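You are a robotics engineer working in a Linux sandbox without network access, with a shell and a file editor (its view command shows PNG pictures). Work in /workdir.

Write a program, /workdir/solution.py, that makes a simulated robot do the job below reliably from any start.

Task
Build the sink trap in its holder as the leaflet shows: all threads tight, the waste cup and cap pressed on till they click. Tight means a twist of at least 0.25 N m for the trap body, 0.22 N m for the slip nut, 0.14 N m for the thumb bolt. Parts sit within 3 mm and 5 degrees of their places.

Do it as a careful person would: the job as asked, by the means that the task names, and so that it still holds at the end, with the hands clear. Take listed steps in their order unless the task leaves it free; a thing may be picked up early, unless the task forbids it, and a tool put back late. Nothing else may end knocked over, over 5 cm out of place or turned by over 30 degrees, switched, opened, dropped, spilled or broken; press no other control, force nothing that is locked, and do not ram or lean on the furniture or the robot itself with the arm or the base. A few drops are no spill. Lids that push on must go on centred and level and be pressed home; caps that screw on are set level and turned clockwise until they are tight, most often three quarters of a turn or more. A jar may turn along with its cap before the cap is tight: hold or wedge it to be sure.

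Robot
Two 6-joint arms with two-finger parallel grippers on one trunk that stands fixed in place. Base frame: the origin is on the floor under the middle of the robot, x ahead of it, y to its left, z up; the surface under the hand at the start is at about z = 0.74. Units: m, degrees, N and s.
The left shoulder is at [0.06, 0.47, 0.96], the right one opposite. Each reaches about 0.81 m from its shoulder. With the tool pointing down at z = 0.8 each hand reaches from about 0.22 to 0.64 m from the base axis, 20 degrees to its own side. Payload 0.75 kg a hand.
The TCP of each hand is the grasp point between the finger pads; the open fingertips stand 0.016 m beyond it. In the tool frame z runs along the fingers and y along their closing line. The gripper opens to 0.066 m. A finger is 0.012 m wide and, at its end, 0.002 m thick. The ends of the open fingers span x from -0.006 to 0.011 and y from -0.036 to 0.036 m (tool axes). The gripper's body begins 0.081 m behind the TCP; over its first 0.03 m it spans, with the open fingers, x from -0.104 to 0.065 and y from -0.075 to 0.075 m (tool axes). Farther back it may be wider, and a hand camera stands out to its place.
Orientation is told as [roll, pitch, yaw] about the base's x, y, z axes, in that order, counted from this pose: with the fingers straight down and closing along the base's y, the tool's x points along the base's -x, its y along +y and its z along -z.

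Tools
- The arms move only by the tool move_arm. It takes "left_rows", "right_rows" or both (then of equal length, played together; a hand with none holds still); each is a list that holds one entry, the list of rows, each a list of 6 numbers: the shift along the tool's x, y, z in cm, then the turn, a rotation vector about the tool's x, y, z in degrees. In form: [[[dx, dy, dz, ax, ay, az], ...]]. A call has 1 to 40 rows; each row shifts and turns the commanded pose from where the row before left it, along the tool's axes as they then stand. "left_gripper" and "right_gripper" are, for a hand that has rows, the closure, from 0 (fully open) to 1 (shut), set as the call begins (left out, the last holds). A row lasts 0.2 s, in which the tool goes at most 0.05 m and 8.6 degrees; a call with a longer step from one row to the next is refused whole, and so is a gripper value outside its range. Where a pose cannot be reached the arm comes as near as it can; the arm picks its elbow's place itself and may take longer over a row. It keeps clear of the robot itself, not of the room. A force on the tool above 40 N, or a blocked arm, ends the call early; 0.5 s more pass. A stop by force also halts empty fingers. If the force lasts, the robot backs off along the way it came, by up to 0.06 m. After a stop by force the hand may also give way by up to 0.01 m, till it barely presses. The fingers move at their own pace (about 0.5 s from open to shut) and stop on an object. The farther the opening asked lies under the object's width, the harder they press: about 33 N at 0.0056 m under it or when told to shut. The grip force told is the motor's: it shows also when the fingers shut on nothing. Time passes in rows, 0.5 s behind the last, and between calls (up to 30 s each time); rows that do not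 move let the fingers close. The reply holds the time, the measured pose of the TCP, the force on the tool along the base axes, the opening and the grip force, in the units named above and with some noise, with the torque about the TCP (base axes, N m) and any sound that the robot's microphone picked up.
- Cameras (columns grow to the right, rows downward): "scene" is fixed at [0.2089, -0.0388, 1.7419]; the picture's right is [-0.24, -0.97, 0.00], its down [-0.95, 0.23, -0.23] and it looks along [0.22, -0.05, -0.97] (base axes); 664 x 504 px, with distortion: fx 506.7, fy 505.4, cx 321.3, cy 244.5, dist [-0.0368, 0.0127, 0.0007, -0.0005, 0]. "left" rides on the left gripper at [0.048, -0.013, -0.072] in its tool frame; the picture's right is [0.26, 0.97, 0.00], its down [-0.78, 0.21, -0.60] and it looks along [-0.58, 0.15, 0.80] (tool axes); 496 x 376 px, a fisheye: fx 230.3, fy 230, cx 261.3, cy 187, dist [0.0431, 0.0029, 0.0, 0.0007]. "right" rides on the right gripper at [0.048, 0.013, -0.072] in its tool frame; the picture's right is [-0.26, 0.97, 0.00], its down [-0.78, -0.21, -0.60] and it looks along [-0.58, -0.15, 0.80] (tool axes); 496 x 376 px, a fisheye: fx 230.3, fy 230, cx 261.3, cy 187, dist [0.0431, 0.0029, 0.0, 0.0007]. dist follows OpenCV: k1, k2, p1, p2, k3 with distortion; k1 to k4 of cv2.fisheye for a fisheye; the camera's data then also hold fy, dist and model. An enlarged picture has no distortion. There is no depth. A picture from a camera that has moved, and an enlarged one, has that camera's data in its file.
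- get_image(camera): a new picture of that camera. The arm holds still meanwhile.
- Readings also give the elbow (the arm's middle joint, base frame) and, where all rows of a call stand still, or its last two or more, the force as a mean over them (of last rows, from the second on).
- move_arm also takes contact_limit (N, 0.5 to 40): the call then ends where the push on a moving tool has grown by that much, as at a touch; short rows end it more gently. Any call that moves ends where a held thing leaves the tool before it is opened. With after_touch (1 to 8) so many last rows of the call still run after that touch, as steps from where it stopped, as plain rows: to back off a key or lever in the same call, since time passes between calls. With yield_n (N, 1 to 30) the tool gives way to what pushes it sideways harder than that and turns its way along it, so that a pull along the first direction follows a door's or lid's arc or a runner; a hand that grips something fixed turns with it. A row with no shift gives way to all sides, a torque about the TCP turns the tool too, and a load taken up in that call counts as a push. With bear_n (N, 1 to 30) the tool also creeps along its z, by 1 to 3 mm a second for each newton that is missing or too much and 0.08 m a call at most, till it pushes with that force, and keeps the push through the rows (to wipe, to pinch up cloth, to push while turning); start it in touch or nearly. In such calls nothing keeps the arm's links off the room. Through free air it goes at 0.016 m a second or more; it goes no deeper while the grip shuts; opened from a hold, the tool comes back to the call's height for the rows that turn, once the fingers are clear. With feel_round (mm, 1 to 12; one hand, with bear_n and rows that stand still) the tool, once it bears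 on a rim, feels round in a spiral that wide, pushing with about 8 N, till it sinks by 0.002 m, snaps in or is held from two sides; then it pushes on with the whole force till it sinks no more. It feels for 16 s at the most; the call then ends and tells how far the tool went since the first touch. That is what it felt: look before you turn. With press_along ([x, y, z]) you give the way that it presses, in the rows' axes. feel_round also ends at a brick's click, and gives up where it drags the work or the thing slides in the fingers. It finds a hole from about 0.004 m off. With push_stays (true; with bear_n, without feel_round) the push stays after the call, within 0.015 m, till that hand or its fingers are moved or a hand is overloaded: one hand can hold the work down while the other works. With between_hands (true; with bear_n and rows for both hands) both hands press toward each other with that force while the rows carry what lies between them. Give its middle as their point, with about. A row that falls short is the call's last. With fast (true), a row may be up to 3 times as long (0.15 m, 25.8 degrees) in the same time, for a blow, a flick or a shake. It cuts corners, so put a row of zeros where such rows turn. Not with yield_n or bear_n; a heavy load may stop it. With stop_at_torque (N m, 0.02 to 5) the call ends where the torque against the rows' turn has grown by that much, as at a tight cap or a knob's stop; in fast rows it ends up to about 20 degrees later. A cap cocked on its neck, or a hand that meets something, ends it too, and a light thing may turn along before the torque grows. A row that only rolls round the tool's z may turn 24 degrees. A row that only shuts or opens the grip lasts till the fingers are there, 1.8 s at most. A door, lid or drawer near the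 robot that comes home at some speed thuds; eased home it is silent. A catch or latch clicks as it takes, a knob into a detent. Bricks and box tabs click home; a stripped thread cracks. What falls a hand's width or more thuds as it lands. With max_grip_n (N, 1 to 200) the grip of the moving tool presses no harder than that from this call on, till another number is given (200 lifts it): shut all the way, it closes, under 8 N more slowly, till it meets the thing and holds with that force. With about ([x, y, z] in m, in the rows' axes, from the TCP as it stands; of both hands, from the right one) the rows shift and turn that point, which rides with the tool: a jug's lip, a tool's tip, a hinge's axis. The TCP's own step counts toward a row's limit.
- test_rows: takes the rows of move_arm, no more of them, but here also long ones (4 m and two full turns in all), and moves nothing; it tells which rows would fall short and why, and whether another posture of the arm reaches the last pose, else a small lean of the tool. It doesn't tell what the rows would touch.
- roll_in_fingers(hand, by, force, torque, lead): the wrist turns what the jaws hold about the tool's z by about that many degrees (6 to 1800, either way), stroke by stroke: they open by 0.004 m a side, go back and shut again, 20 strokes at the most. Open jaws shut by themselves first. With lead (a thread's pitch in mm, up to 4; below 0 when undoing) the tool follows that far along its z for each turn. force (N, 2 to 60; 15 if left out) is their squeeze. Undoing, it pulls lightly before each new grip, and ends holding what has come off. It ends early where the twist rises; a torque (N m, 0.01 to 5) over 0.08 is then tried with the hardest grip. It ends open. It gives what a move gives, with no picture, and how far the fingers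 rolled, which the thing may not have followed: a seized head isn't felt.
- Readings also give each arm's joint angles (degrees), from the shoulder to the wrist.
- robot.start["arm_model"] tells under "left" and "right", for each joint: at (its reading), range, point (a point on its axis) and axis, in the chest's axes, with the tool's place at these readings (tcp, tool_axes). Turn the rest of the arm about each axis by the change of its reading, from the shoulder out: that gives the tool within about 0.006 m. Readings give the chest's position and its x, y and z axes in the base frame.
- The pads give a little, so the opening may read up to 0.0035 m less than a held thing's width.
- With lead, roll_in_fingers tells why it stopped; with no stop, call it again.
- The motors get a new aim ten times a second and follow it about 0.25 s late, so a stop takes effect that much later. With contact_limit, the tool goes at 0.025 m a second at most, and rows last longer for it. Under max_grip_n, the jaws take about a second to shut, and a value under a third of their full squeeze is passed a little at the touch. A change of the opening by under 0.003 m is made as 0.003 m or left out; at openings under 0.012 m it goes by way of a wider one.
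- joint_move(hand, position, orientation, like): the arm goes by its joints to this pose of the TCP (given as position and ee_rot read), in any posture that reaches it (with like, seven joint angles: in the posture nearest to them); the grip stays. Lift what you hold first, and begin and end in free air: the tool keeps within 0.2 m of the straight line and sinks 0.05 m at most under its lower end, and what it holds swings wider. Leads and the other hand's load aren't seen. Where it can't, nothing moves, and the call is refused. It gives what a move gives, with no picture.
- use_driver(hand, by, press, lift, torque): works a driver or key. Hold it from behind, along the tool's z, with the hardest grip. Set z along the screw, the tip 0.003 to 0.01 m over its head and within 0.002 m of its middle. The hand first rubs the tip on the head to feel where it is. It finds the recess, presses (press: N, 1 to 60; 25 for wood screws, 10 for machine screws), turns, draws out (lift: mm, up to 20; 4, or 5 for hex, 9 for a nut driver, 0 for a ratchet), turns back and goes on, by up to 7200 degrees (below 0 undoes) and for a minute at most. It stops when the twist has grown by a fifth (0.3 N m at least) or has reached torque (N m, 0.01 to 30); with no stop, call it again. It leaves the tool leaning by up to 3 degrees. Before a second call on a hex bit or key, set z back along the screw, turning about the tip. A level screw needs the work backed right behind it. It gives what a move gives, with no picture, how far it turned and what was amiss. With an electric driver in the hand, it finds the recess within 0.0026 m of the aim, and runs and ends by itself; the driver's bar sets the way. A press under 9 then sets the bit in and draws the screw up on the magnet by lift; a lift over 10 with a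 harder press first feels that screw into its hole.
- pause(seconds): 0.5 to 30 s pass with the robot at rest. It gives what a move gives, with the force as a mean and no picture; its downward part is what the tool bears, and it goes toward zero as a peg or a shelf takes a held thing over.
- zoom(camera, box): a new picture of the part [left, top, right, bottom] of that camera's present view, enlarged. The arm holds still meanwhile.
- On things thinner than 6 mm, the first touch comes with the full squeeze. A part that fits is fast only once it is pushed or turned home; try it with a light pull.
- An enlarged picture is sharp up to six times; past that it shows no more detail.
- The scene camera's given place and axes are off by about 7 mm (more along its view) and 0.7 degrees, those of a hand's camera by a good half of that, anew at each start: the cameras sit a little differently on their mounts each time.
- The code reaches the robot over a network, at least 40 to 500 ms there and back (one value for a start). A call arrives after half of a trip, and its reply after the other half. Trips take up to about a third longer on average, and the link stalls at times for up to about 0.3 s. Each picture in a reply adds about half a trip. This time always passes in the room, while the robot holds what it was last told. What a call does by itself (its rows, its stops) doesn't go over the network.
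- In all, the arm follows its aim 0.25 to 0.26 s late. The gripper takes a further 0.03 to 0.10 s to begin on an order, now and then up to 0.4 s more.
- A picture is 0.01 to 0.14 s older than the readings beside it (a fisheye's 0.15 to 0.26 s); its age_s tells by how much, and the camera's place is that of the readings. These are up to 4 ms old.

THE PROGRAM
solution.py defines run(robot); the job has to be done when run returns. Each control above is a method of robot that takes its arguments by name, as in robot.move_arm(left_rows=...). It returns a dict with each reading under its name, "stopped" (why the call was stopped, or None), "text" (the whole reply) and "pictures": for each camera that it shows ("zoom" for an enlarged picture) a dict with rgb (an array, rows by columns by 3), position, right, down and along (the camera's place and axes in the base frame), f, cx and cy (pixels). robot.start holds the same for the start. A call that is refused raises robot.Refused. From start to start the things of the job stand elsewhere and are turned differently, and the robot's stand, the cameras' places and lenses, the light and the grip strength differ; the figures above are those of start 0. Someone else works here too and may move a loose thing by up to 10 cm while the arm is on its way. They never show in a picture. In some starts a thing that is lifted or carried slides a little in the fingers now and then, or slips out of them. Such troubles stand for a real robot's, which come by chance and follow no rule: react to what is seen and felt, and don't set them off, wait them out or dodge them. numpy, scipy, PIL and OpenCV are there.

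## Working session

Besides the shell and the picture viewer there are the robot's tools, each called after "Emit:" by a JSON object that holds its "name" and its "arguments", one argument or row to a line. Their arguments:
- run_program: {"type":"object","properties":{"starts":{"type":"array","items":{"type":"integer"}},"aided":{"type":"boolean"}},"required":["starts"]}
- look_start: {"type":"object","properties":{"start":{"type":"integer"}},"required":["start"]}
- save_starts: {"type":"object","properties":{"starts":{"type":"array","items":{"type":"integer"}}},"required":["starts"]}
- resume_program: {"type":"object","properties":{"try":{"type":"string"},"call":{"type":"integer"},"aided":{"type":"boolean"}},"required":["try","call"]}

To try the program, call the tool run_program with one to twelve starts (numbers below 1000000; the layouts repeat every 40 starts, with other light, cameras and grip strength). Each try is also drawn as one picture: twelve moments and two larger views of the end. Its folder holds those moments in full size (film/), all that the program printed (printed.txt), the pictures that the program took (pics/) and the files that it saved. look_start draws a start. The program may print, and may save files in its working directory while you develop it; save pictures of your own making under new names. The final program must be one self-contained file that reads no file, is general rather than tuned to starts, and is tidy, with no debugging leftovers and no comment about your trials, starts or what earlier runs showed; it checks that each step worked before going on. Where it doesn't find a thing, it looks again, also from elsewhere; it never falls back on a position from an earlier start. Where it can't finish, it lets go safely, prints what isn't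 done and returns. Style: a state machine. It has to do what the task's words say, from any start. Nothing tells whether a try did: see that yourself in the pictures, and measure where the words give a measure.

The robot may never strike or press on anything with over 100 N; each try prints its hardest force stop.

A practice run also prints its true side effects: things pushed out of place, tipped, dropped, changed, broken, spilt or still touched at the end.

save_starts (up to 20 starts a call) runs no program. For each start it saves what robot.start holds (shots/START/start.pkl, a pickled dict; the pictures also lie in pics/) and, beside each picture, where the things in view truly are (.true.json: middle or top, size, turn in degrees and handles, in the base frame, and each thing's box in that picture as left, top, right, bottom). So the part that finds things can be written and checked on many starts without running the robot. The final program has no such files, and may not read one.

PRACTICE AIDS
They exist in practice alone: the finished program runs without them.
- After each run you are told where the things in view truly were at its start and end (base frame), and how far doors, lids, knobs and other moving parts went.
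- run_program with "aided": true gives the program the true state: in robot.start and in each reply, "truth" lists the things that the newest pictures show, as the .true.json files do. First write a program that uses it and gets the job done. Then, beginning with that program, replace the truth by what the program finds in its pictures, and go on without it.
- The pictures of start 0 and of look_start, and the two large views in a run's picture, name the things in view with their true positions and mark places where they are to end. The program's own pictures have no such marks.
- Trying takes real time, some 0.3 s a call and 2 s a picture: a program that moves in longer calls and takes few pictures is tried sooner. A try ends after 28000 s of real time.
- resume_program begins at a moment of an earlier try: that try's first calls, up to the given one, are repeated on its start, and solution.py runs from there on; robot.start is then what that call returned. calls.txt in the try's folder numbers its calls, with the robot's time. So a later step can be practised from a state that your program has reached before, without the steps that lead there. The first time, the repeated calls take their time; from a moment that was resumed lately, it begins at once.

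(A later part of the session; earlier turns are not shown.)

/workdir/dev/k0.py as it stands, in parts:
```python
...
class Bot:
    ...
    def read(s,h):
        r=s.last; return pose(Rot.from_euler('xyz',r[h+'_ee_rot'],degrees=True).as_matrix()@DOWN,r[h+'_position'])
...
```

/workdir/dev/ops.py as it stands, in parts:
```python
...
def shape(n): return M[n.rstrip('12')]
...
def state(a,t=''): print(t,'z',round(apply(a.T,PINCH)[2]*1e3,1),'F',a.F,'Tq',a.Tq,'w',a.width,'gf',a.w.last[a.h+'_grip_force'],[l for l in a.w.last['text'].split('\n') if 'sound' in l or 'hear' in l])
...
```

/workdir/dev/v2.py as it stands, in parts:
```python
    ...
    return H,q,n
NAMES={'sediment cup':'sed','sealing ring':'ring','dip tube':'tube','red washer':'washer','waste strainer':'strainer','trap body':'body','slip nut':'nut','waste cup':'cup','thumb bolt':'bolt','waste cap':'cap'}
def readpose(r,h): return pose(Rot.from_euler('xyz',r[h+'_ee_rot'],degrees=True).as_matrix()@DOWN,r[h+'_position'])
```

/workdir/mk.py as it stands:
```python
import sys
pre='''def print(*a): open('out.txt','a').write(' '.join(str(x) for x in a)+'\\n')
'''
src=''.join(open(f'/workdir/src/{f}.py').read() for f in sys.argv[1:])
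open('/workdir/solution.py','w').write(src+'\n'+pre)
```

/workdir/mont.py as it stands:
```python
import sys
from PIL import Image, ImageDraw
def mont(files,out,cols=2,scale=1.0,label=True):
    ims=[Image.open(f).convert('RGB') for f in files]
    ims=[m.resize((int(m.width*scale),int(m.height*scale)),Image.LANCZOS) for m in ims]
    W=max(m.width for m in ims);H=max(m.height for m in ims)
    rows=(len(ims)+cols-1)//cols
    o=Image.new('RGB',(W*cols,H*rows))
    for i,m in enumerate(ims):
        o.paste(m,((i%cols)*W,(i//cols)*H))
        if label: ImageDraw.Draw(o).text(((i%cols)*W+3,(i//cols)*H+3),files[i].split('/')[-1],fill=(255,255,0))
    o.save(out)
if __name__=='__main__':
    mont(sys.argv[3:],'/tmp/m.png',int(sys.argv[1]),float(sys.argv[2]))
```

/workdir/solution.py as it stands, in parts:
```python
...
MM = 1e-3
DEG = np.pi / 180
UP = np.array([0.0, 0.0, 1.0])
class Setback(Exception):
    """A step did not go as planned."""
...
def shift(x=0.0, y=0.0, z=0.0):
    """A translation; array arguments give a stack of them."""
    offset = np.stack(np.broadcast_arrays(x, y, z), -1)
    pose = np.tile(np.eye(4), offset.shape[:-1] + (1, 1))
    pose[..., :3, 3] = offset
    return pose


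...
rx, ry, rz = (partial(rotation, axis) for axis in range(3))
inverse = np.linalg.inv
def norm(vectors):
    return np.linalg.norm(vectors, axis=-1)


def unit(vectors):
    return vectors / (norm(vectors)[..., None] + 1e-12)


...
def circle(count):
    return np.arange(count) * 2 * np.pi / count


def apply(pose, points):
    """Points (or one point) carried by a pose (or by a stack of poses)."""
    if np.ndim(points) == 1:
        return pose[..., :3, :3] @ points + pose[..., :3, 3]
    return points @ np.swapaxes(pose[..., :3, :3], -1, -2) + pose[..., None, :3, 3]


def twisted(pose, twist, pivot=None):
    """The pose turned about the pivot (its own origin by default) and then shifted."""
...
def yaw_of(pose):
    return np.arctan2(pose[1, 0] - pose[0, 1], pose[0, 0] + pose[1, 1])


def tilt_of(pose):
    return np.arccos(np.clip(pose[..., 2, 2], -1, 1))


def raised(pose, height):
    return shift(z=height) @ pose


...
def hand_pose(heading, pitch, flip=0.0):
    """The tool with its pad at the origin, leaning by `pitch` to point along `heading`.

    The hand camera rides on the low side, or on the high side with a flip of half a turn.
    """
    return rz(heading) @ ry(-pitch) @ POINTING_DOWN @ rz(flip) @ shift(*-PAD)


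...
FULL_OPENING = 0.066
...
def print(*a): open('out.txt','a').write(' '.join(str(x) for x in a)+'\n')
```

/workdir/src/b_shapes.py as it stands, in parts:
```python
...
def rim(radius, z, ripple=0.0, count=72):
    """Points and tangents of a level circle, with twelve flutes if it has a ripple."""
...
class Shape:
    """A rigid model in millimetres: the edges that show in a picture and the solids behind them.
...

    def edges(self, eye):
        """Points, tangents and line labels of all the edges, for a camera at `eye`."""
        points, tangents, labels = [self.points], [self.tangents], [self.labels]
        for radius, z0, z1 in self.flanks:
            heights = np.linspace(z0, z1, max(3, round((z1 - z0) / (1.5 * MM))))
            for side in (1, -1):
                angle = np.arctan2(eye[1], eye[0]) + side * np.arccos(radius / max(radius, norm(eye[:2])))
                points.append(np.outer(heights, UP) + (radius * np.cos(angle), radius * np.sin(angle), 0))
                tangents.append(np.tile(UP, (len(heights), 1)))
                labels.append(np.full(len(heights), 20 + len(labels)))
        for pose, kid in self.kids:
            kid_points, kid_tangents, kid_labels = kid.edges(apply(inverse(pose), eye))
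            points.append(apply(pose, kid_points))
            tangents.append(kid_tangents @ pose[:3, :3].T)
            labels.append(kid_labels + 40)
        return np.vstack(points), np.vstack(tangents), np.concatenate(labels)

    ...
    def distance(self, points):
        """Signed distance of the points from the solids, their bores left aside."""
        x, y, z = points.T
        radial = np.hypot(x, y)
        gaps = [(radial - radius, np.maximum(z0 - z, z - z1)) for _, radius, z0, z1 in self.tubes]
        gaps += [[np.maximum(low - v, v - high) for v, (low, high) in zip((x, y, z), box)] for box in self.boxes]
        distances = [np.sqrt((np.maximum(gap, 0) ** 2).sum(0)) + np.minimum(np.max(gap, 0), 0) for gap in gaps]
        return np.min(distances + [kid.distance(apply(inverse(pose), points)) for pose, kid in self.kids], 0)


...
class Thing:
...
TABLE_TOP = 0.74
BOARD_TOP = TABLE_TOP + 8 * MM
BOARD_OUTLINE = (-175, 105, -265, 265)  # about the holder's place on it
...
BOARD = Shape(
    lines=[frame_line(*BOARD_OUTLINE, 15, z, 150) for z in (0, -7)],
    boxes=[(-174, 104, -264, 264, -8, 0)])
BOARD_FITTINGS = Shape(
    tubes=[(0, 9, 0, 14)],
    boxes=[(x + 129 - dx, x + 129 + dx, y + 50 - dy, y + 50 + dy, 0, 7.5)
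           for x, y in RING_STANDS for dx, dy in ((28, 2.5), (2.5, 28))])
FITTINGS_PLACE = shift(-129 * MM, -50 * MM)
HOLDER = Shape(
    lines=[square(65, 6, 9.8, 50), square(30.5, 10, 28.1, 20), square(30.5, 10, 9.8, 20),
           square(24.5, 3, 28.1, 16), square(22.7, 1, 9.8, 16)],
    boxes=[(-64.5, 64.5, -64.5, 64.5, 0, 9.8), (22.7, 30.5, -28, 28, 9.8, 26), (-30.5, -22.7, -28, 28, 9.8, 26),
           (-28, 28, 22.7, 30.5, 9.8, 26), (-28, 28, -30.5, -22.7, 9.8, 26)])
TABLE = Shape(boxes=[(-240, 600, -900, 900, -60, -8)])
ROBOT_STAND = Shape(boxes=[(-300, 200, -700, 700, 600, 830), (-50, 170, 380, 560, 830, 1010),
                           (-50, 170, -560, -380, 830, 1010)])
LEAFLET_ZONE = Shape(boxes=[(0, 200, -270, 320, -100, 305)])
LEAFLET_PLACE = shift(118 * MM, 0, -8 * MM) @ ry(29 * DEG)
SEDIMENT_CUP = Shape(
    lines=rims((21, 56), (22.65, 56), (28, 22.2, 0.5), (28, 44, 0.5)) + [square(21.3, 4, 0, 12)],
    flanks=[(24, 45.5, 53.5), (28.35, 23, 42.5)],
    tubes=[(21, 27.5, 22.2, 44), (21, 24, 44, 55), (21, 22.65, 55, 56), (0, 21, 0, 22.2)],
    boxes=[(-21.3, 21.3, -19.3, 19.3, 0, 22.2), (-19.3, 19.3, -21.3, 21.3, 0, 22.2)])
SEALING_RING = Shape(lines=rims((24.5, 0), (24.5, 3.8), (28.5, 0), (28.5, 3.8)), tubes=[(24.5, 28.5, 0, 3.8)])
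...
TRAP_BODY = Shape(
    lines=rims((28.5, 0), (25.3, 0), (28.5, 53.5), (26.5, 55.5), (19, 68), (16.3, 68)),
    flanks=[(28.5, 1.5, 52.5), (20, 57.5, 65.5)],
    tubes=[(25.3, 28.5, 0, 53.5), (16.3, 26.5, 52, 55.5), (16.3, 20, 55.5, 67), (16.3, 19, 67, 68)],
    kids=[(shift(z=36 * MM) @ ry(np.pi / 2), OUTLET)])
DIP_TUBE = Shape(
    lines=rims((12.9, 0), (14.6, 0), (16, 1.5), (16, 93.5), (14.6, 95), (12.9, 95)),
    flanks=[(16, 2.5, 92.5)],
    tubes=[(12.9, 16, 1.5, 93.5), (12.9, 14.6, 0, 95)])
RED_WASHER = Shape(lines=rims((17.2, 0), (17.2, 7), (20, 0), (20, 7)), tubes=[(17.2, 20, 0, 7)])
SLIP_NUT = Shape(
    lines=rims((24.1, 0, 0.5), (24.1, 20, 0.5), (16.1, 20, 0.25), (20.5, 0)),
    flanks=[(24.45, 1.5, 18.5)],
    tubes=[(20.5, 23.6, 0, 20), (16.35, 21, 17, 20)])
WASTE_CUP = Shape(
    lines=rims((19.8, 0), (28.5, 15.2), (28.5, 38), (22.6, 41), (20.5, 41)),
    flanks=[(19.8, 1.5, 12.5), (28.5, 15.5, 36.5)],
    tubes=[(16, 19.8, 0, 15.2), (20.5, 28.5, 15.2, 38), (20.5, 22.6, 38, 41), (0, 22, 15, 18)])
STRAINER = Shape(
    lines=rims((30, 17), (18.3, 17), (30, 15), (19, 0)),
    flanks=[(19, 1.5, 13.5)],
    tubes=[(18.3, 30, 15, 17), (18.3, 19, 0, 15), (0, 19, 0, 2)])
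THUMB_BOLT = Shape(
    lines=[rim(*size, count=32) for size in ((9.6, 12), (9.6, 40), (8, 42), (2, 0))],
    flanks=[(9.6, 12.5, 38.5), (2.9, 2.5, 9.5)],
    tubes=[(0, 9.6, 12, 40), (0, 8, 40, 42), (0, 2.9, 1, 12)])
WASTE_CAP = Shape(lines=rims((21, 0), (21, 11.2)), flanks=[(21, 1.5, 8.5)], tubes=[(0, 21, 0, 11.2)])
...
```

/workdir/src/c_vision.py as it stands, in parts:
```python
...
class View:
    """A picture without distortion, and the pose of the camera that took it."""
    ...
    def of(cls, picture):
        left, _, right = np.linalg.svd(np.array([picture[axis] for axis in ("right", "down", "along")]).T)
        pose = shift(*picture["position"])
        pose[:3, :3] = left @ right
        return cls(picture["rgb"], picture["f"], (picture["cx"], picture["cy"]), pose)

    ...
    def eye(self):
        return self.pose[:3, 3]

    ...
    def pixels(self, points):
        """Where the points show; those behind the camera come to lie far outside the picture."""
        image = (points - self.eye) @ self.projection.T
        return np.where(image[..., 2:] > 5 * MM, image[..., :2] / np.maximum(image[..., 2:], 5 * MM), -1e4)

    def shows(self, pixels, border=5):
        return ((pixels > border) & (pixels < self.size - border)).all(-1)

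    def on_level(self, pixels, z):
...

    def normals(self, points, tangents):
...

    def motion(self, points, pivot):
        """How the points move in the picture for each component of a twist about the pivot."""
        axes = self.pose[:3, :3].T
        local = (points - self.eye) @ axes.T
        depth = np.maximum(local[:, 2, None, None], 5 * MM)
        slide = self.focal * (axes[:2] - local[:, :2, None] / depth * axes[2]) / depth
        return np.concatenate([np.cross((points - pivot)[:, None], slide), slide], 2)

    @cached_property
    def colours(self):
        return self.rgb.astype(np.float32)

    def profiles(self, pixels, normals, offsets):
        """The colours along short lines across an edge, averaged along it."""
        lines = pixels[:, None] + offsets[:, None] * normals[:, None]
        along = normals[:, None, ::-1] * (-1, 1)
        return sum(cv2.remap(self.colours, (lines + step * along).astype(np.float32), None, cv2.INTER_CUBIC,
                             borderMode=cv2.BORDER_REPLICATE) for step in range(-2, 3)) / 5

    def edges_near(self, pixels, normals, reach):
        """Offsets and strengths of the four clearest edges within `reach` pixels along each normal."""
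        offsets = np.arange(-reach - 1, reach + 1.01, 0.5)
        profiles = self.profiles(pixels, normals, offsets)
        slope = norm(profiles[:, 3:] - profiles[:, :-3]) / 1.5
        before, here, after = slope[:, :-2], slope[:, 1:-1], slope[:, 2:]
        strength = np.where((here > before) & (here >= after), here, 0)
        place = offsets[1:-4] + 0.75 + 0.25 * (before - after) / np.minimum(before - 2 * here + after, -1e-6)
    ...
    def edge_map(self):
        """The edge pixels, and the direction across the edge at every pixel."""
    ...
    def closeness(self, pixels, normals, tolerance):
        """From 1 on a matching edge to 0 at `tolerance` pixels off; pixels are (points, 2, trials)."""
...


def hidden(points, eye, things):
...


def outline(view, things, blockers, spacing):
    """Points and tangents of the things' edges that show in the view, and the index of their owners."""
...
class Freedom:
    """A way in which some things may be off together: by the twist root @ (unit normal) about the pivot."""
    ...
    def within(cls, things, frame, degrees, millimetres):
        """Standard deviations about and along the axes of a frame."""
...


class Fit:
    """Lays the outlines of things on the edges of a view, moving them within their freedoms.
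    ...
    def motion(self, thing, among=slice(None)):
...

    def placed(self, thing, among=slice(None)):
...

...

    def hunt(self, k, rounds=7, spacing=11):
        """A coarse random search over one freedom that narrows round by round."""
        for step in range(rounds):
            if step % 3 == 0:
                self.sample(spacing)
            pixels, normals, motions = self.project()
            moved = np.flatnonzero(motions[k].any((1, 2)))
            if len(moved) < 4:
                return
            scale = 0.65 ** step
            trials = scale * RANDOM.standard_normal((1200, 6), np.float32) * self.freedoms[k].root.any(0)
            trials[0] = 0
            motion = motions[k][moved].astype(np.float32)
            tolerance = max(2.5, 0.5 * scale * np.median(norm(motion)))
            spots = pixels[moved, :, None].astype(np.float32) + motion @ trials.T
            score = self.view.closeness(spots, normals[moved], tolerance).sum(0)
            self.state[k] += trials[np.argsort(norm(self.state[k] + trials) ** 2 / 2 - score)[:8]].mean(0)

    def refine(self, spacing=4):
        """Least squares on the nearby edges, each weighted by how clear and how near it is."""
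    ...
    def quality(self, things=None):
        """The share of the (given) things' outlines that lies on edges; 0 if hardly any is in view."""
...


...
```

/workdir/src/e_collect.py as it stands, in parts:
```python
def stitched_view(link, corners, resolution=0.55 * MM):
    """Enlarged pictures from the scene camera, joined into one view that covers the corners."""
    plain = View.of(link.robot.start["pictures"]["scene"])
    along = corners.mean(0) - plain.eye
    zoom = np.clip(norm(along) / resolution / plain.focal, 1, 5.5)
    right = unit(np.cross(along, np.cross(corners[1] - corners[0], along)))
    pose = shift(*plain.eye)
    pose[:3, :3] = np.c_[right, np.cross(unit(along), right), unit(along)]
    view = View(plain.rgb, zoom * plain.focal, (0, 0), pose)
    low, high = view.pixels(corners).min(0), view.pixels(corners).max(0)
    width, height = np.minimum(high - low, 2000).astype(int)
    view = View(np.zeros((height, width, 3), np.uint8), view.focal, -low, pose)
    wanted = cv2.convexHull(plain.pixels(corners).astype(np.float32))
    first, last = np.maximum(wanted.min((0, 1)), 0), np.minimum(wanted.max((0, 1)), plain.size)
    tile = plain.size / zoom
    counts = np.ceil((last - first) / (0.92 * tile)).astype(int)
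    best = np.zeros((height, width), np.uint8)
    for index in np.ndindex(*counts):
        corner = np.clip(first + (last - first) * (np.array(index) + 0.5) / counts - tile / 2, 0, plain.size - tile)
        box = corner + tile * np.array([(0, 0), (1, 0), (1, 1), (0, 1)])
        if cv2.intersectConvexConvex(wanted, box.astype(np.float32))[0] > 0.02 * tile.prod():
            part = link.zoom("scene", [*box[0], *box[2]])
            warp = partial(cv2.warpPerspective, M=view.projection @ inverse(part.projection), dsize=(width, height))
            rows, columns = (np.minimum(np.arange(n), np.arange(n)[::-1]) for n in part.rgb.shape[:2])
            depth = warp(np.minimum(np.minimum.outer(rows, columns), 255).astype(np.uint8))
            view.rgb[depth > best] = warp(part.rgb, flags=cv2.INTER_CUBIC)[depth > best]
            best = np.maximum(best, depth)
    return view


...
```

View /tmp/m.png

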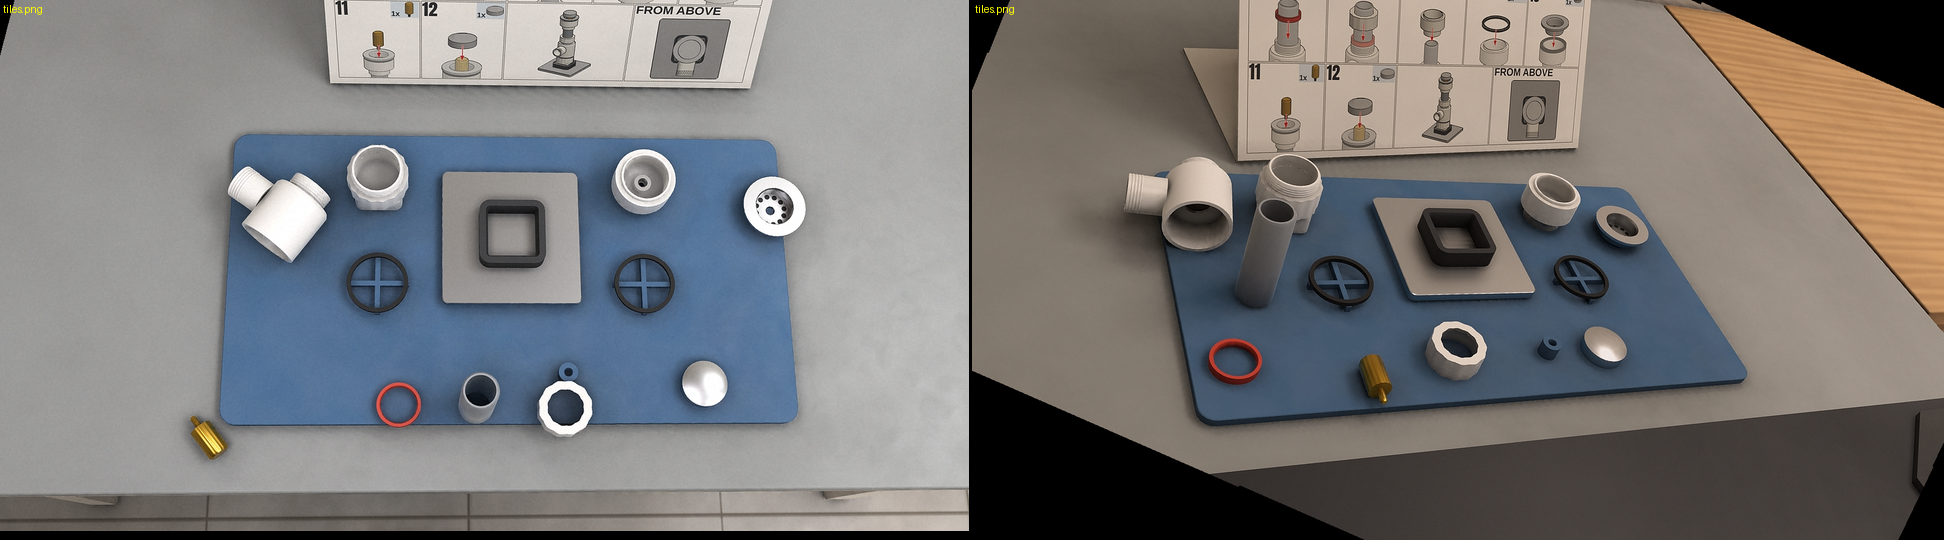

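```bash
cd /workdir/src && python3 - <<'E'
s=open('b_shapes.py').read()
s=s.replace('''        """Signed distance of the points from the solids, their bores left aside."""''','''        """Signed distance of the points from the solids."""''')
s=s.replace('''        gaps = [(radial - radius, np.maximum(z0 - z, z - z1)) for _, radius, z0, z1 in self.tubes]
''','''        gaps = [(np.maximum(radial - radius, bore - radial), np.maximum(z0 - z, z - z1))
                for bore, radius, z0, z1 in self.tubes]
''')
s=s.replace('''    def edges(self, eye):''','''    @cached_property
    def core(self):
        """A few points within the walls: wherever they show in a picture, the part's colour does."""
        return np.vstack([rim((bore + radius) / 2, (z0 + z1) / 2, count=12)[0] for bore, radius, z0, z1 in self.tubes])

    @cached_property
    def bounds(self):
        corners = np.vstack([self.skin if len(self.tubes) else np.zeros((0, 3)), *self.boxes.transpose(0, 2, 1)])
        return corners.min(0), corners.max(0)

    def edges(self, eye):''')
s=s.replace('''BOARD_FITTINGS = Shape(
    tubes=[(0, 9, 0, 14)],
    boxes=[(x + 129 - dx, x + 129 + dx, y + 50 - dy, y + 50 + dy, 0, 7.5)
           for x, y in RING_STANDS for dx, dy in ((28, 2.5), (2.5, 28))])
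FITTINGS_PLACE = shift(-129 * MM, -50 * MM)
''','''BOARD_FITTINGS = Shape(boxes=[(-137, -121, -58, -42, 0, 14)] + [
    (x - dx, x + dx, y - dy, y + dy, 0, 7.5) for x, y in RING_STANDS for dx, dy in ((31, 3), (3, 31))])
''')
s=s.replace("TABLE = Shape(boxes=[(-240, 600, -900, 900, -60, -8)])","TABLE = Shape(boxes=[(-500, 600, -900, 900, -200, -8)])")
open('b_shapes.py','w').write(s)
E
cat > e_parts.py <<'E'
# ------------------------------------------------------------------------------------------- parts

FROM_THE_TOP = (8, 20, 28, 36, 44, 52, 60, 68)  # angles between the fingers and the part's axis
FROM_THE_SIDE = (80, 90, 100)
FROM_THE_FOOT = (112, 124, 136, 148)
OUTLET_DOWN = (76.4, -76.4)  # the rolls at which the trap body lies steady on its side


@dataclass(frozen=True)
class Grip:
    """The pad's height on the part's axis, the width that the fingers read there, and how they may come."""
    height: float
    width: float
    pitches: tuple = FROM_THE_TOP
    aside: float = 0.0

    @property
    def opening(self):
        return min((self.width + (14 if self.aside else 18)) * MM, FULL_OPENING)

    def holds(self, width):
        return abs(width - self.width * MM) < min(3.5, 0.7 * self.width) * MM

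    def tool(self, heading, pitch, flip=0.0):
        """The tool's pose in the part's frame."""
        return rz(heading) @ shift(0, self.aside * MM, self.height * MM) @ hand_pose(0.0, pitch, flip)


@dataclass(frozen=True)
class Part:
    """One step of the leaflet. Heights are those of the part's foot above the board."""
    name: str
    shape: Shape
    colour: str
    joining: str  # set down, dropped over a neck, pressed or screwed
    mouth: float  # where it first meets the trap on its way down
    entry: float  # how far down it goes without force
    seat: float  # where it ends
    grips: tuple
    sides: int = 0  # in how many turns about its axis it is alike; 0 if round
    reversible: bool = False
    lying: tuple = ()  # the rolls at which it can lie on its side
    stands: bool = True
    turns: float = 0.0
    tight: float = 0.0  # N m
    steadied: bool = False  # whether the other hand must keep the part below from turning along

    @property
    def height(self):
        return self.shape.bounds[1][2]

    def middle(self, pose):
        return pose @ shift(z=self.height / 2)

    def upended(self, pose):
        return pose @ shift(z=self.height) @ rx(np.pi)


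WALL_GRIPS = (Grip(6, 2.4, aside=26.5), Grip(6, 2.4, aside=-26.5))
STEPS = (
    Part("sediment cup", SEDIMENT_CUP, "pale", "set", 28, 10, 10,
         (Grip(52.2, 47), Grip(30, 55, FROM_THE_SIDE + FROM_THE_FOOT)), sides=4),
    Part("lower sealing ring", SEALING_RING, "black", "drop", 66, 67, 54, WALL_GRIPS, reversible=True),
    Part("trap body", TRAP_BODY, "pale", "screw", 66, 66, 58,
         (Grip(64.2, 38.5), Grip(5, 55.5, FROM_THE_SIDE + FROM_THE_FOOT)), sides=1,
         lying=OUTLET_DOWN, turns=3.03, tight=0.25),
    Part("dip tube", DIP_TUBE, "pale", "set", 126, 91, 91,
         (Grip(82, 31), Grip(47.5, 31, FROM_THE_SIDE)), reversible=True, lying=(0,)),
    Part("red washer", RED_WASHER, "red", "set", 186, 126, 126, (Grip(7.5, 39),), reversible=True),
    Part("slip nut", SLIP_NUT, "pale", "screw", 186, 125, 117,
         (Grip(12.7, 47.6), Grip(7.3, 47.6, FROM_THE_FOOT)), turns=3.23, tight=0.22),
    Part("waste cup", WASTE_CUP, "pale", "press", 186, 175, 171.5,
         (Grip(30.7, 55.3), Grip(26, 55.3, FROM_THE_SIDE + FROM_THE_FOOT))),
    Part("upper sealing ring", SEALING_RING, "black", "drop", 212.5, 213.5, 209.4, WALL_GRIPS, reversible=True),
    Part("waste strainer", STRAINER, "pale", "set", 212.5, 199, 199, (Grip(17.7, 58),)),
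    Part("thumb bolt", THUMB_BOLT, "gold", "screw", 203, 194, 191,
         (Grip(36.7, 18.5), Grip(26, 18.5, FROM_THE_SIDE + FROM_THE_FOOT)),
         lying=(0,), stands=False, turns=3.4, tight=0.14, steadied=True),
    Part("waste cap", WASTE_CAP, "pale", "press", 233, 226, 224, (Grip(9.2, 41),)),
)
PARTS = {part.name: part for part in STEPS}


class World:
    """Where the board, the holder, the parts that are in the trap and the loose ones are believed to be."""

    def __init__(self):
        self.board = Thing("board", BOARD, np.eye(4))
        self.holder = Thing("holder", HOLDER, np.eye(4))
        self.trap = []
        self.levels = {}  # the height above the board of each part in the trap
        self.loose = {}

    def ground(self):
        return [Thing("table", TABLE, self.board.pose), self.board]

    def fittings(self):
        return Thing("fittings", BOARD_FITTINGS, self.board.pose)

    def leaflet(self):
        return Thing("leaflet", LEAFLET_ZONE, self.board.pose @ LEAFLET_PLACE)

    def obstacles(self, but=None):
        things = [Thing("stand", ROBOT_STAND, np.eye(4)), self.holder, *self.trap, *self.loose.values()]
        return [thing for thing in things if thing.name != but]

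    def ground_level(self, points, inset=0.0):
        """The height of what lies under each point: the table, the board, its fittings or the holder."""
        level = np.full(len(points), TABLE_TOP)
        for thing in (self.board, self.fittings(), self.holder):
            x, y, _ = apply(inverse(thing.pose), points).T
            for (x0, x1), (y0, y1), (_, top) in thing.shape.boxes:
                over = (x > x0 + inset) & (x < x1 - inset) & (y > y0 + inset) & (y < y1 - inset)
                level[over] = np.maximum(level[over], BOARD_TOP + top)
        return level

    def rested(self, part, pose):
        """The pose made level if it nearly is, and lowered or raised till the part touches the ground."""
        middle = part.middle(pose)[:3, 3]
        if middle[2] > BOARD_TOP + 58 * MM:
            return pose
        lean = tilt_of(pose) - np.round(tilt_of(pose) / (np.pi / 2)) * np.pi / 2
        if abs(lean) < 4 * DEG:
            pose = twisted(pose, np.r_[unit(np.cross(pose[:3, 2], UP)) * lean, 0, 0, 0], middle)
        skin = apply(pose, part.shape.skin)
        return raised(pose, (self.ground_level(skin, inset=0.5 * MM) - skin[:, 2]).max())

    def axis(self):
        """The trap's axis at the board's level, as its highest rigid part gives it, turned like the holder."""
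        rigid = [thing for thing in self.trap if not PARTS[thing.name].reversible or thing.shape is DIP_TUBE]
        if not rigid:
            return self.holder.pose
        top = max(rigid, key=lambda thing: self.levels[thing.name] + PARTS[thing.name].height)
        return top.pose @ shift(z=-self.levels[top.name]) @ rz(yaw_of(self.holder.pose) - yaw_of(top.pose))

    def put_in_trap(self, part, level, yaw):
        self.take_from_trap(part)
        axis = self.axis()
        self.trap.append(Thing(part.name, part.shape, axis @ shift(z=level) @ rz(yaw - yaw_of(axis))))
        self.levels[part.name] = level

    def take_from_trap(self, part):
        self.trap = [thing for thing in self.trap if thing.name != part.name]

    def in_trap(self, part):
        return next((thing for thing in self.trap if thing.name == part.name), None)

    def straighten(self):
        """Stands the trap upright on its foot, as it does when left alone."""
        if self.trap:
            foot = np.clip(apply(inverse(self.holder.pose), self.trap[0].pose[:3, 3]), -1.5 * MM, 1.5 * MM)
            x, y, _ = apply(self.holder.pose, foot)
            for thing in self.trap:
                thing.pose = shift(x, y, BOARD_TOP + self.levels[thing.name]) @ rz(yaw_of(thing.pose))


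E
cat > f_seeing.py <<'E'
# ------------------------------------------------------------------------------------------ seeing

GOOD_FIT, FAIR_FIT = 0.74, 0.56
WORK_AREA = np.array([(-0.27, -0.40), (0.21, 0.42)])  # corners about the holder's place on the board
SCENE_CAMERA_DOUBT = (0.45, (4.5, 4.5, 7))


def colour_masks(view):
    red, green, blue = np.log(cv2.GaussianBlur(view.colours, (0, 0), 1.0).transpose(2, 0, 1) + 6)
    bright = np.maximum(np.maximum(red, green), blue)
    masks = {"blue": blue - red > 0.3, "red": red - green > 0.6,
             "gold": (green - blue > 0.5) & (red - green < 0.6),
             "black": bright < np.percentile(bright[::8, ::8], 80) - 0.75}
    masks["pale"] = ~(masks["blue"] | masks["red"] | masks["gold"])
    return masks


def colour_share(view, mask, pixels):
    """The share of the pixels (points, 2, ...) that lie in the mask."""
    columns, rows = (np.clip(pixels[:, k] + 0.5, 0, view.size[k] - 1).astype(int) for k in (0, 1))
    return mask[rows, columns].mean(0)


def stitched_view(link, corners, resolution=0.6 * MM):
    """Enlarged pictures from the scene camera, joined into one view that covers the corners."""
    plain = View.of(link.robot.start["pictures"]["scene"])
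    along = corners.mean(0) - plain.eye
    zoom = np.clip(norm(along) / resolution / plain.focal, 1, 5.5)
    right = unit(np.cross(along, np.cross(corners[1] - corners[0], along)))
    pose = shift(*plain.eye)
    pose[:3, :3] = np.c_[right, np.cross(unit(along), right), unit(along)]
    span = View(plain.rgb, zoom * plain.focal, (0, 0), pose).pixels(corners)
    width, height = np.minimum(np.ptp(span, axis=0), 2200).astype(int)
    view = View(np.zeros((height, width, 3), np.uint8), zoom * plain.focal, -span.min(0), pose)
    wanted = cv2.convexHull(plain.pixels(corners).astype(np.float32))
    first, last = np.maximum(wanted.min((0, 1)), 0), np.minimum(wanted.max((0, 1)), plain.size)
    size = plain.size / zoom
    counts = np.ceil((last - first) / (0.92 * size)).astype(int)
    deepest = np.zeros((height, width), np.uint8)
    for index in np.ndindex(*counts):
        corner = np.clip(first + (last - first) * (np.array(index) + 0.5) / counts - size / 2, 0, plain.size - size)
        box = corner + size * np.array([(0, 0), (1, 0), (1, 1), (0, 1)])
        if cv2.intersectConvexConvex(wanted, box.astype(np.float32))[0] > 0.02 * size.prod():
            tile = link.zoom("scene", [*box[0], *box[2]])
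            warp = partial(cv2.warpPerspective, M=view.projection @ inverse(tile.projection), dsize=(width, height))
            rows, columns = (np.minimum(np.arange(n), np.arange(n)[::-1]) for n in tile.rgb.shape[:2])
            depth = warp(np.minimum(np.minimum.outer(rows, columns), 255).astype(np.uint8))
            view.rgb[depth > deepest] = warp(tile.rgb, flags=cv2.INTER_CUBIC)[depth > deepest]
            deepest = np.maximum(deepest, depth)
    return view


def blue_board(view):
    """The board's rough pose, from the largest blue patch."""
    count, labels, stats, _ = cv2.connectedComponentsWithStats(colour_masks(view)["blue"].astype(np.uint8))
    if count < 2:
        raise Setback("the blue board is not in sight")
    patch = view.on_level(np.argwhere(labels == 1 + stats[1:, cv2.CC_STAT_AREA].argmax())[:, ::-1], BOARD_TOP)
    corners = cv2.boxPoints(cv2.minAreaRect(patch[:, :2].astype(np.float32))).astype(float)
    x, y = min(corners[1] - corners[0], corners[2] - corners[1], key=norm)
    return shift(*corners.mean(0), BOARD_TOP) @ rz(np.arctan(y / x)) @ shift(x=-np.mean(BOARD_OUTLINE[:2]) * MM)


def best_fit(fits, enough, things=None):
    """The best of the fits; they are made one by one until one is good enough."""
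    best = None
    for fit in fits:
        if best is None or fit.quality(things) > best.quality(things):
            best = fit
        if best.quality(things) > enough:
            break
    return best


def fit_alone(view, things, blockers, freedoms, tries=1):
    """Fits things in a view whose camera is known: from where they are, then after coarse searches."""
    def fits():
        for attempt in range(1 + tries):
            fit = Fit(view, things, blockers, freedoms)
            if attempt:
                fit.hunt(0, rounds=6, spacing=7)
            yield fit.refine()
    return best_fit(fits(), 0.84)


def locate_board(view, world):
    """Fits the board and the holder in a scene view, and mends the view's camera pose by them."""
    world.straighten()
    standing = [world.holder, *world.trap]
    camera = Freedom.within([world.board, *standing], view.pose, *SCENE_CAMERA_DOUBT)
    fit = Fit(view, [world.board], standing, [camera, Freedom.within([world.board], world.board.pose, (0, 0, 2), (9, 9, 0))])
    fit.hunt(1)
    if fit.refine().refine().quality() < FAIR_FIT:
        raise Setback("the board's outline is not clear")
    world.board.pose = fit.placed(world.board, slice(1, None))
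    view.pose = inverse(fit.motion(world.board, slice(1))) @ view.pose
    nearby = Freedom.within(standing, world.holder.pose, (0, 0, 2), (4, 4, 0))
    fit = fit_alone(view, standing, [], [nearby])
    if fit.quality([world.holder]) < GOOD_FIT:
        spots = np.mgrid[-0.12:0.121:0.04, -0.12:0.121:0.04].reshape(2, -1).T
        for x, y in spots[np.argsort(norm(spots))]:
            other = Fit(view, standing, [], [Freedom.within(standing, world.holder.pose, (0, 0, 15), (40, 40, 0))])
            other.state[0, 3:5] = x / 0.04, y / 0.04
            other.hunt(0, rounds=8, scale=0.6)
            fit = max(fit, other.refine(), key=lambda one: one.quality([world.holder]))
            if fit.quality([world.holder]) > GOOD_FIT:
                break
    if fit.quality([world.holder]) < FAIR_FIT:
        raise Setback("the holder is not in sight")
    for thing, pose in [(thing, fit.placed(thing)) for thing in standing]:
        thing.pose = pose


def rest_turns(part, fallen):
    """The orientations in which a part may be found; after a fall it may lie any way."""
    yaws = rz(circle(24))
    turns = list(yaws[:24 // part.sides] if part.sides else yaws[:1]) if part.stands or fallen else []
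    if part.height < 25 * MM and part.colour != "black":
        turns += list(yaws[::3] @ ry(17 * DEG))
    if fallen and not part.reversible:
        turns += [turn @ rx(np.pi) for turn in turns]
    rolls = part.lying + ((180,) if part.sides == 1 else ()) or ((0,) if fallen and part.height > 15 * MM else ())
    for roll in rolls:
        turns += list(yaws[:12 if part.reversible else 24] @ ry(np.pi / 2) @ rz(roll * DEG))
    return turns


def scan(view, masks, world, part, area, fallen):
    """Slides the part's outline over an area of the table; gives scores and poses of the likeliest spots."""
    distance = norm(apply(world.board.pose, np.r_[area.mean(0), 0]) - view.eye)
    pixel, size = distance / view.focal, np.linalg.norm(np.subtract(*part.shape.bounds))
    window = (int(size / pixel) | 1,) * 2
    busy = cv2.blur((view.edge_map[0] & masks[part.colour] | view.edge_map[0] & (part.colour == "pale")).astype(np.float32), window)
    tinted = cv2.blur(masks[part.colour].astype(np.float32), window)
    spots = np.mgrid[area[0, 0]:area[1, 0]:4 * pixel, area[0, 1]:area[1, 1]:4 * pixel].reshape(2, -1).T
    spots = apply(world.board.pose, np.c_[spots, np.zeros(len(spots))])
    spots[:, 2] = np.minimum(world.ground_level(spots), BOARD_TOP + (7.5 * MM if part.colour == "black" else 0))
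    seen = view.pixels(spots + UP * min(part.height / 2, 30 * MM))
    likely = ((colour_share(view, busy, seen.T[None]) > 0.9 / window[0]) & view.shows(seen, window[0] / 4)
              & (colour_share(view, tinted, seen.T[None]) > 0.04))
    spots, found = spots[likely], []
    cells = np.floor(spots[:, :2] / max(0.17 * distance, 70 * MM)) @ (1, 1000)
    for cell in np.unique(cells):
        members = spots[cells == cell]
        centre = members[np.argmin(norm(members - members.mean(0)))]
        moves = (members - centre).T.astype(np.float32)
        for turn in rest_turns(part, fallen):
            pose = turn @ shift(z=-part.height / 2)
            pose = shift(*centre) @ raised(pose, -apply(pose, part.shape.skin)[:, 2].min())
            points, tangents, _ = outline(view, [Thing(part.name, part.shape, pose)], [], 7 * MM / pixel)
            edges, core = (view.pixels(p)[..., None].astype(np.float32)
                           + view.motion(p, centre)[..., 3:].astype(np.float32) @ moves
                           for p in (points, apply(pose, part.shape.core[::2])))
            score = (view.closeness(edges, view.normals(points, tangents), 6) - 0.4).sum(0)
            score[colour_share(view, masks[part.colour], core) < 0.35] = -np.inf
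            for _ in range(2):
                best = score.argmax()
                if score[best] > 0:
                    found.append((score[best], shift(*moves[:, best]) @ pose))
                score[norm(members - members[best]) < 25 * MM] = -np.inf
    return sorted(found, key=lambda entry: -entry[0])


def candidates(view, masks, world, part, area, blockers, fallen):
    """The spots where the part fits well: (evidence, pose) for each."""
    tried, found = [], []
    for _, pose in scan(view, masks, world, part, area, fallen):
        middle = part.middle(pose)[:3, 3]
        if sum(norm(middle - other) < 20 * MM for other in tried) >= 3:
            continue
        tried.append(middle)
        thing = Thing(part.name, part.shape, pose)
        for _ in range(2):
            thing.pose = world.rested(part, thing.pose)
            fit = fit_alone(view, [thing], blockers, loose_freedoms(part, thing, 7, 2), tries=0)
            thing.pose = fit.placed(thing)
        if fit.quality() > FAIR_FIT and shows_colour(view, masks, part, thing.pose, blockers):
            found.append(((fit.weights - FAIR_FIT).sum(), thing.pose))
        if len(tried) == 12:
            break
    return found


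def shows_colour(view, masks, part, pose, blockers):
    core = apply(pose, part.shape.core)
    core = core[view.shows(view.pixels(core)) & ~hidden(core, view.eye, blockers)]
    return len(core) > 2 and colour_share(view, masks[part.colour], view.pixels(core)) > 0.45


def loose_freedoms(part, thing, degrees, millimetres):
    """A loose part may lean, turn and slide on the ground, and spin about its own axis."""
    middle = part.middle(thing.pose)
    return [Freedom.within([thing], shift(*middle[:3, 3]), degrees, (millimetres, millimetres, 1.0)),
            Freedom.within([thing], middle, (0, 0, 8), 0)]


def find_parts(view, world, parts, area, blockers=(), fallen=False):
    """Finds these parts in a view and notes them as loose; the best evidence has the first choice."""
    masks, blockers = colour_masks(view), [world.holder, *world.trap, *blockers]
    by_shape = {part.shape: part for part in parts}
    by_shape = {shape: candidates(view, masks, world, part, area, blockers, fallen) for shape, part in by_shape.items()}
    offers = [(evidence, part, pose) for part in parts for evidence, pose in by_shape[part.shape]]
    for _, part, pose in sorted(offers, key=lambda offer: -offer[0]):
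        core = apply(pose, part.shape.core)
        taken = any(norm(part.middle(pose)[:2, 3] - PARTS[thing.name].middle(thing.pose)[:2, 3]) < 20 * MM
                    or np.mean(clearance(core, 0, [thing]) < 0) > 0.15 for thing in [*world.loose.values(), *world.trap])
        if part.name not in world.loose and not taken:
            world.loose[part.name] = Thing(part.name, part.shape, pose)


def clearance(points, radii, things, enough=40 * MM):
    """For each ball (or point) the gap to the nearest of the things; wider gaps count as `enough`."""
    flat, radii = points.reshape(-1, 3), np.broadcast_to(radii, points.shape[:-1]).ravel()
    gaps = np.full(len(flat), enough)
    for thing in things:
        local, (low, high) = apply(inverse(thing.pose), flat), thing.shape.bounds
        x, y, z = np.maximum(low - local, local - high).T
        near = np.flatnonzero(np.maximum(np.maximum(x, y), z) - radii < gaps)
        gaps[near] = np.minimum(gaps[near], thing.shape.distance(local[near]) - radii[near])
    return gaps.reshape(points.shape[:-1])


E
python3 - <<'E'
s=open('/workdir/src/c_vision.py').read()
s=s.replace('def hunt(self, k, rounds=7, spacing=11):','def hunt(self, k, rounds=7, spacing=11, scale=1.0):')
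s=s.replace('''            scale = 0.65 ** step
            trials''','''            trials''')
s=s.replace('''score)[:8]].mean(0)
''','''score)[:8]].mean(0)
            scale *= 0.65
''')
open('/workdir/src/c_vision.py','w').write(s)
E
mkdir -p /workdir/test; cat > /workdir/test/common.py <<'E'
import sys,time,pickle,glob,os
os.environ['OMP_NUM_THREADS']='1'
mods=sorted(f for f in glob.glob('/workdir/src/[a-y]_*.py') if 'collect' not in f)
for f in mods: exec(compile(open(f).read(),f,'exec'))
cv2.setNumThreads(1)
np.set_printoptions(precision=2,suppress=True,linewidth=200)
TRUTH=pickle.load(open('/workdir/T.pkl','rb'))
def draw(view,things,blockers=(),im=None):
    im=view.rgb.copy() if im is None else im
    P,_,o=outline(view,list(things),list(blockers),4)
    for u,i in zip(view.pixels(P),o): cv2.circle(im,tuple(int(round(x*16)) for x in u),12,[(0,255,0),(255,0,255),(255,255,0)][i%3],-1,cv2.LINE_AA,4)
    return im
E
cat > /workdir/test/survey.py <<'E'
exec(open('/workdir/test/common.py').read())
for f in sorted(glob.glob('/workdir/runs/*/survey.pkl')):
    s=int(f.split('start')[1].split('/')[0])
    if len(sys.argv)>1 and str(s) not in sys.argv[1:]: continue
    d=pickle.load(open(f,'rb')); t=time.process_time(); w=World()
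    w.board.pose=blue_board(View(*d['whole'])); w.holder.pose=w.board.pose.copy(); b0=w.board.pose.copy(); v=View(*d['tiles'])
    try: locate_board(v,w)
    except Setback as e: print(s,e); continue
    t1=time.process_time(); find_parts(v,w,STEPS,WORK_AREA); T=TRUTH[s%40]; c=np.array(T['trap holder']['centre']); msg=''; worst=0
    for p in STEPS:
        if p.name not in w.loose: msg+=f' MISSING {p.name};'; continue
        th=w.loose[p.name]; m=apply(inverse(w.holder.pose),p.middle(th.pose)[:3,3])+[c[0],c[1],BOARD_TOP]
        tr=min([x for n,x in T.items() if x['name'] in p.name],key=lambda x:norm(m-x['centre'])); e=(m-tr['centre'])*1e3; ti=tilt_of(th.pose)/DEG
        if p.reversible: ti=min(ti,180-ti); tr['tilt']=min(tr['tilt'],180-tr['tilt'])
        if p.name=='trap body': e=(apply(inverse(w.holder.pose),apply(th.pose,np.array([.0147,0,.034])))+[c[0],c[1],BOARD_TOP]-tr['centre'])*1e3 if norm(e)>5 else e
        if norm(e)>4.5 or abs(ti-tr['tilt'])>7: msg+=f' {p.name} {e.round()} tilt {ti:.0f}/{tr["tilt"]};'
        else: worst=max(worst,norm(e))
    print(s,f'{t1-t:.1f}+{time.process_time()-t1:.1f}s',((w.holder.pose[:2,3]-c[:2])*1e3).round(),round(yaw_of(w.board.pose)/DEG,1),'worst',round(worst,1),msg,flush=True)
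    cv2.imwrite(f'/tmp/s{s}.png',draw(v,[w.board,w.holder,*w.loose.values()])[...,::-1])
E
cd /workdir; python3 test/survey.py
```

```text
0 1.7+40.5s [ 0. -7.] -0.4 worst 3.3  red washer [-0. -0.  3.] tilt 8/0; slip nut [ 0. -1.  4.] tilt 10/0; waste strainer [-2.  1.  6.] tilt 6/0; waste cap [-0. -0.  3.] tilt 13/0;
7 5.3+52.0s [-37.  16.] -0.2 worst 3.6  sediment cup [-3. -5. -0.] tilt 1/0; lower sealing ring [ 6. -7. -0.] tilt 3/0; trap body [  2. -15.  -2.] tilt 89/90; dip tube [ 5. -8. -0.] tilt 0/0; red washer [ 10. -11.  -0.] tilt 3/0; slip nut [10. -5. -0.] tilt 1/0; MISSING upper sealing ring; waste strainer [ 64. 344.   1.] tilt 2/0; thumb bolt [11. -7.  0.] tilt 94/90; waste cap [ 8.  1. -0.] tilt 5/0;
```

```bash
cd /workdir; python3 -m cProfile -s cumtime test/survey.py 0 | head -40 | cut -c1-150; python3 mont.py 1 0.8 /tmp/s7.png
```

```text
0 1.2+53.3s [ 0. -7.] -0.4 worst 3.3  red washer [-0. -0.  3.] tilt 8/0; slip nut [ 0. -1.  4.] tilt 10/0; waste strainer [-2.  1.  6.] tilt 6/0; wast
         3548932 function calls (3541928 primitive calls) in 55.029 seconds

   Ordered by: cumulative time

   ncalls  tottime  percall  cumtime  percall filename:lineno(function)
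    136/1    0.005    0.000   55.034   55.034 {built-in method builtins.exec}
        1    0.002    0.002   55.034   55.034 survey.py:1(<module>)
        1    0.001    0.001   53.413   53.413 f_seeing.py:197(find_parts)
       10    0.009    0.001   53.195    5.319 f_seeing.py:164(candidates)
       10    1.610    0.161   49.756    4.976 f_seeing.py:128(scan)
     2821   15.487    0.005   25.254    0.009 c_vision.py:99(closeness)
     8424    6.952    0.001    8.960    0.001 f_seeing.py:151(<genexpr>)
     8463    2.162    0.000    8.896    0.001 c_vision.py:102(<genexpr>)
     3004    0.599    0.000    7.009    0.002 c_vision.py:114(outline)
    41938    0.120    0.000    6.322    0.000 fromnumeric.py:51(_wrapfunc)
    17010    0.146    0.000    6.266    0.000 fromnumeric.py:2241(clip)
    17010    0.054    0.000    6.041    0.000 {method 'clip' of 'numpy.ndarray' objects}
    17010    5.887    0.000    5.987    0.000 _methods.py:98(_clip)
     2919    1.867    0.001    4.599    0.002 f_seeing.py:18(colour_share)
      187    0.001    0.000    3.094    0.017 f_seeing.py:75(fit_alone)
      187    0.001    0.000    3.093    0.017 f_seeing.py:64(best_fit)
      375    0.003    0.000    3.084    0.008 f_seeing.py:77(fits)
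      190    0.318    0.002    3.071    0.016 c_vision.py:203(refine)
4865/3016    0.755    0.000    2.676    0.001 b_shapes.py:74(edges)
    69371    2.505    0.000    2.505    0.000 {method 'astype' of 'numpy.ndarray' objects}
     3095    0.127    0.000    2.460    0.001 c_vision.py:106(hidden)
     8757    0.590    0.000    2.252    0.000 f_seeing.py:20(<genexpr>)
5147/3298    0.719    0.000    1.989    0.001 b_shapes.py:91(hides)
    77038    1.799    0.000    1.799    0.000 {method 'reduce' of 'numpy.ufunc' objects}
     6770    0.513    0.000    1.710    0.000 c_vision.py:48(motion)
    25886    0.108    0.000    1.337    0.000 a_geometry.py:49(norm)
    16190    0.908    0.000    1.320    0.000 c_vision.py:32(pixels)
    25896    0.437    0.000    1.221    0.000 _linalg.py:2623(norm)
     7084    0.466    0.000    1.219    0.000 numeric.py:1556(cross)
      570    0.098    0.000    1.161    0.002 c_vision.py:67(edges_near)
        1    0.000    0.000    1.123    1.123 f_seeing.py:86(locate_board)
        2    0.050    0.025    1.009    0.504 c_vision.py:185(hunt)
    16684    0.531    0.000    0.969    0.000 _linalg.py:557(inv)
     3391    0.109    0.000    0.942    0.000 c_vision.py:44(normals)
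```

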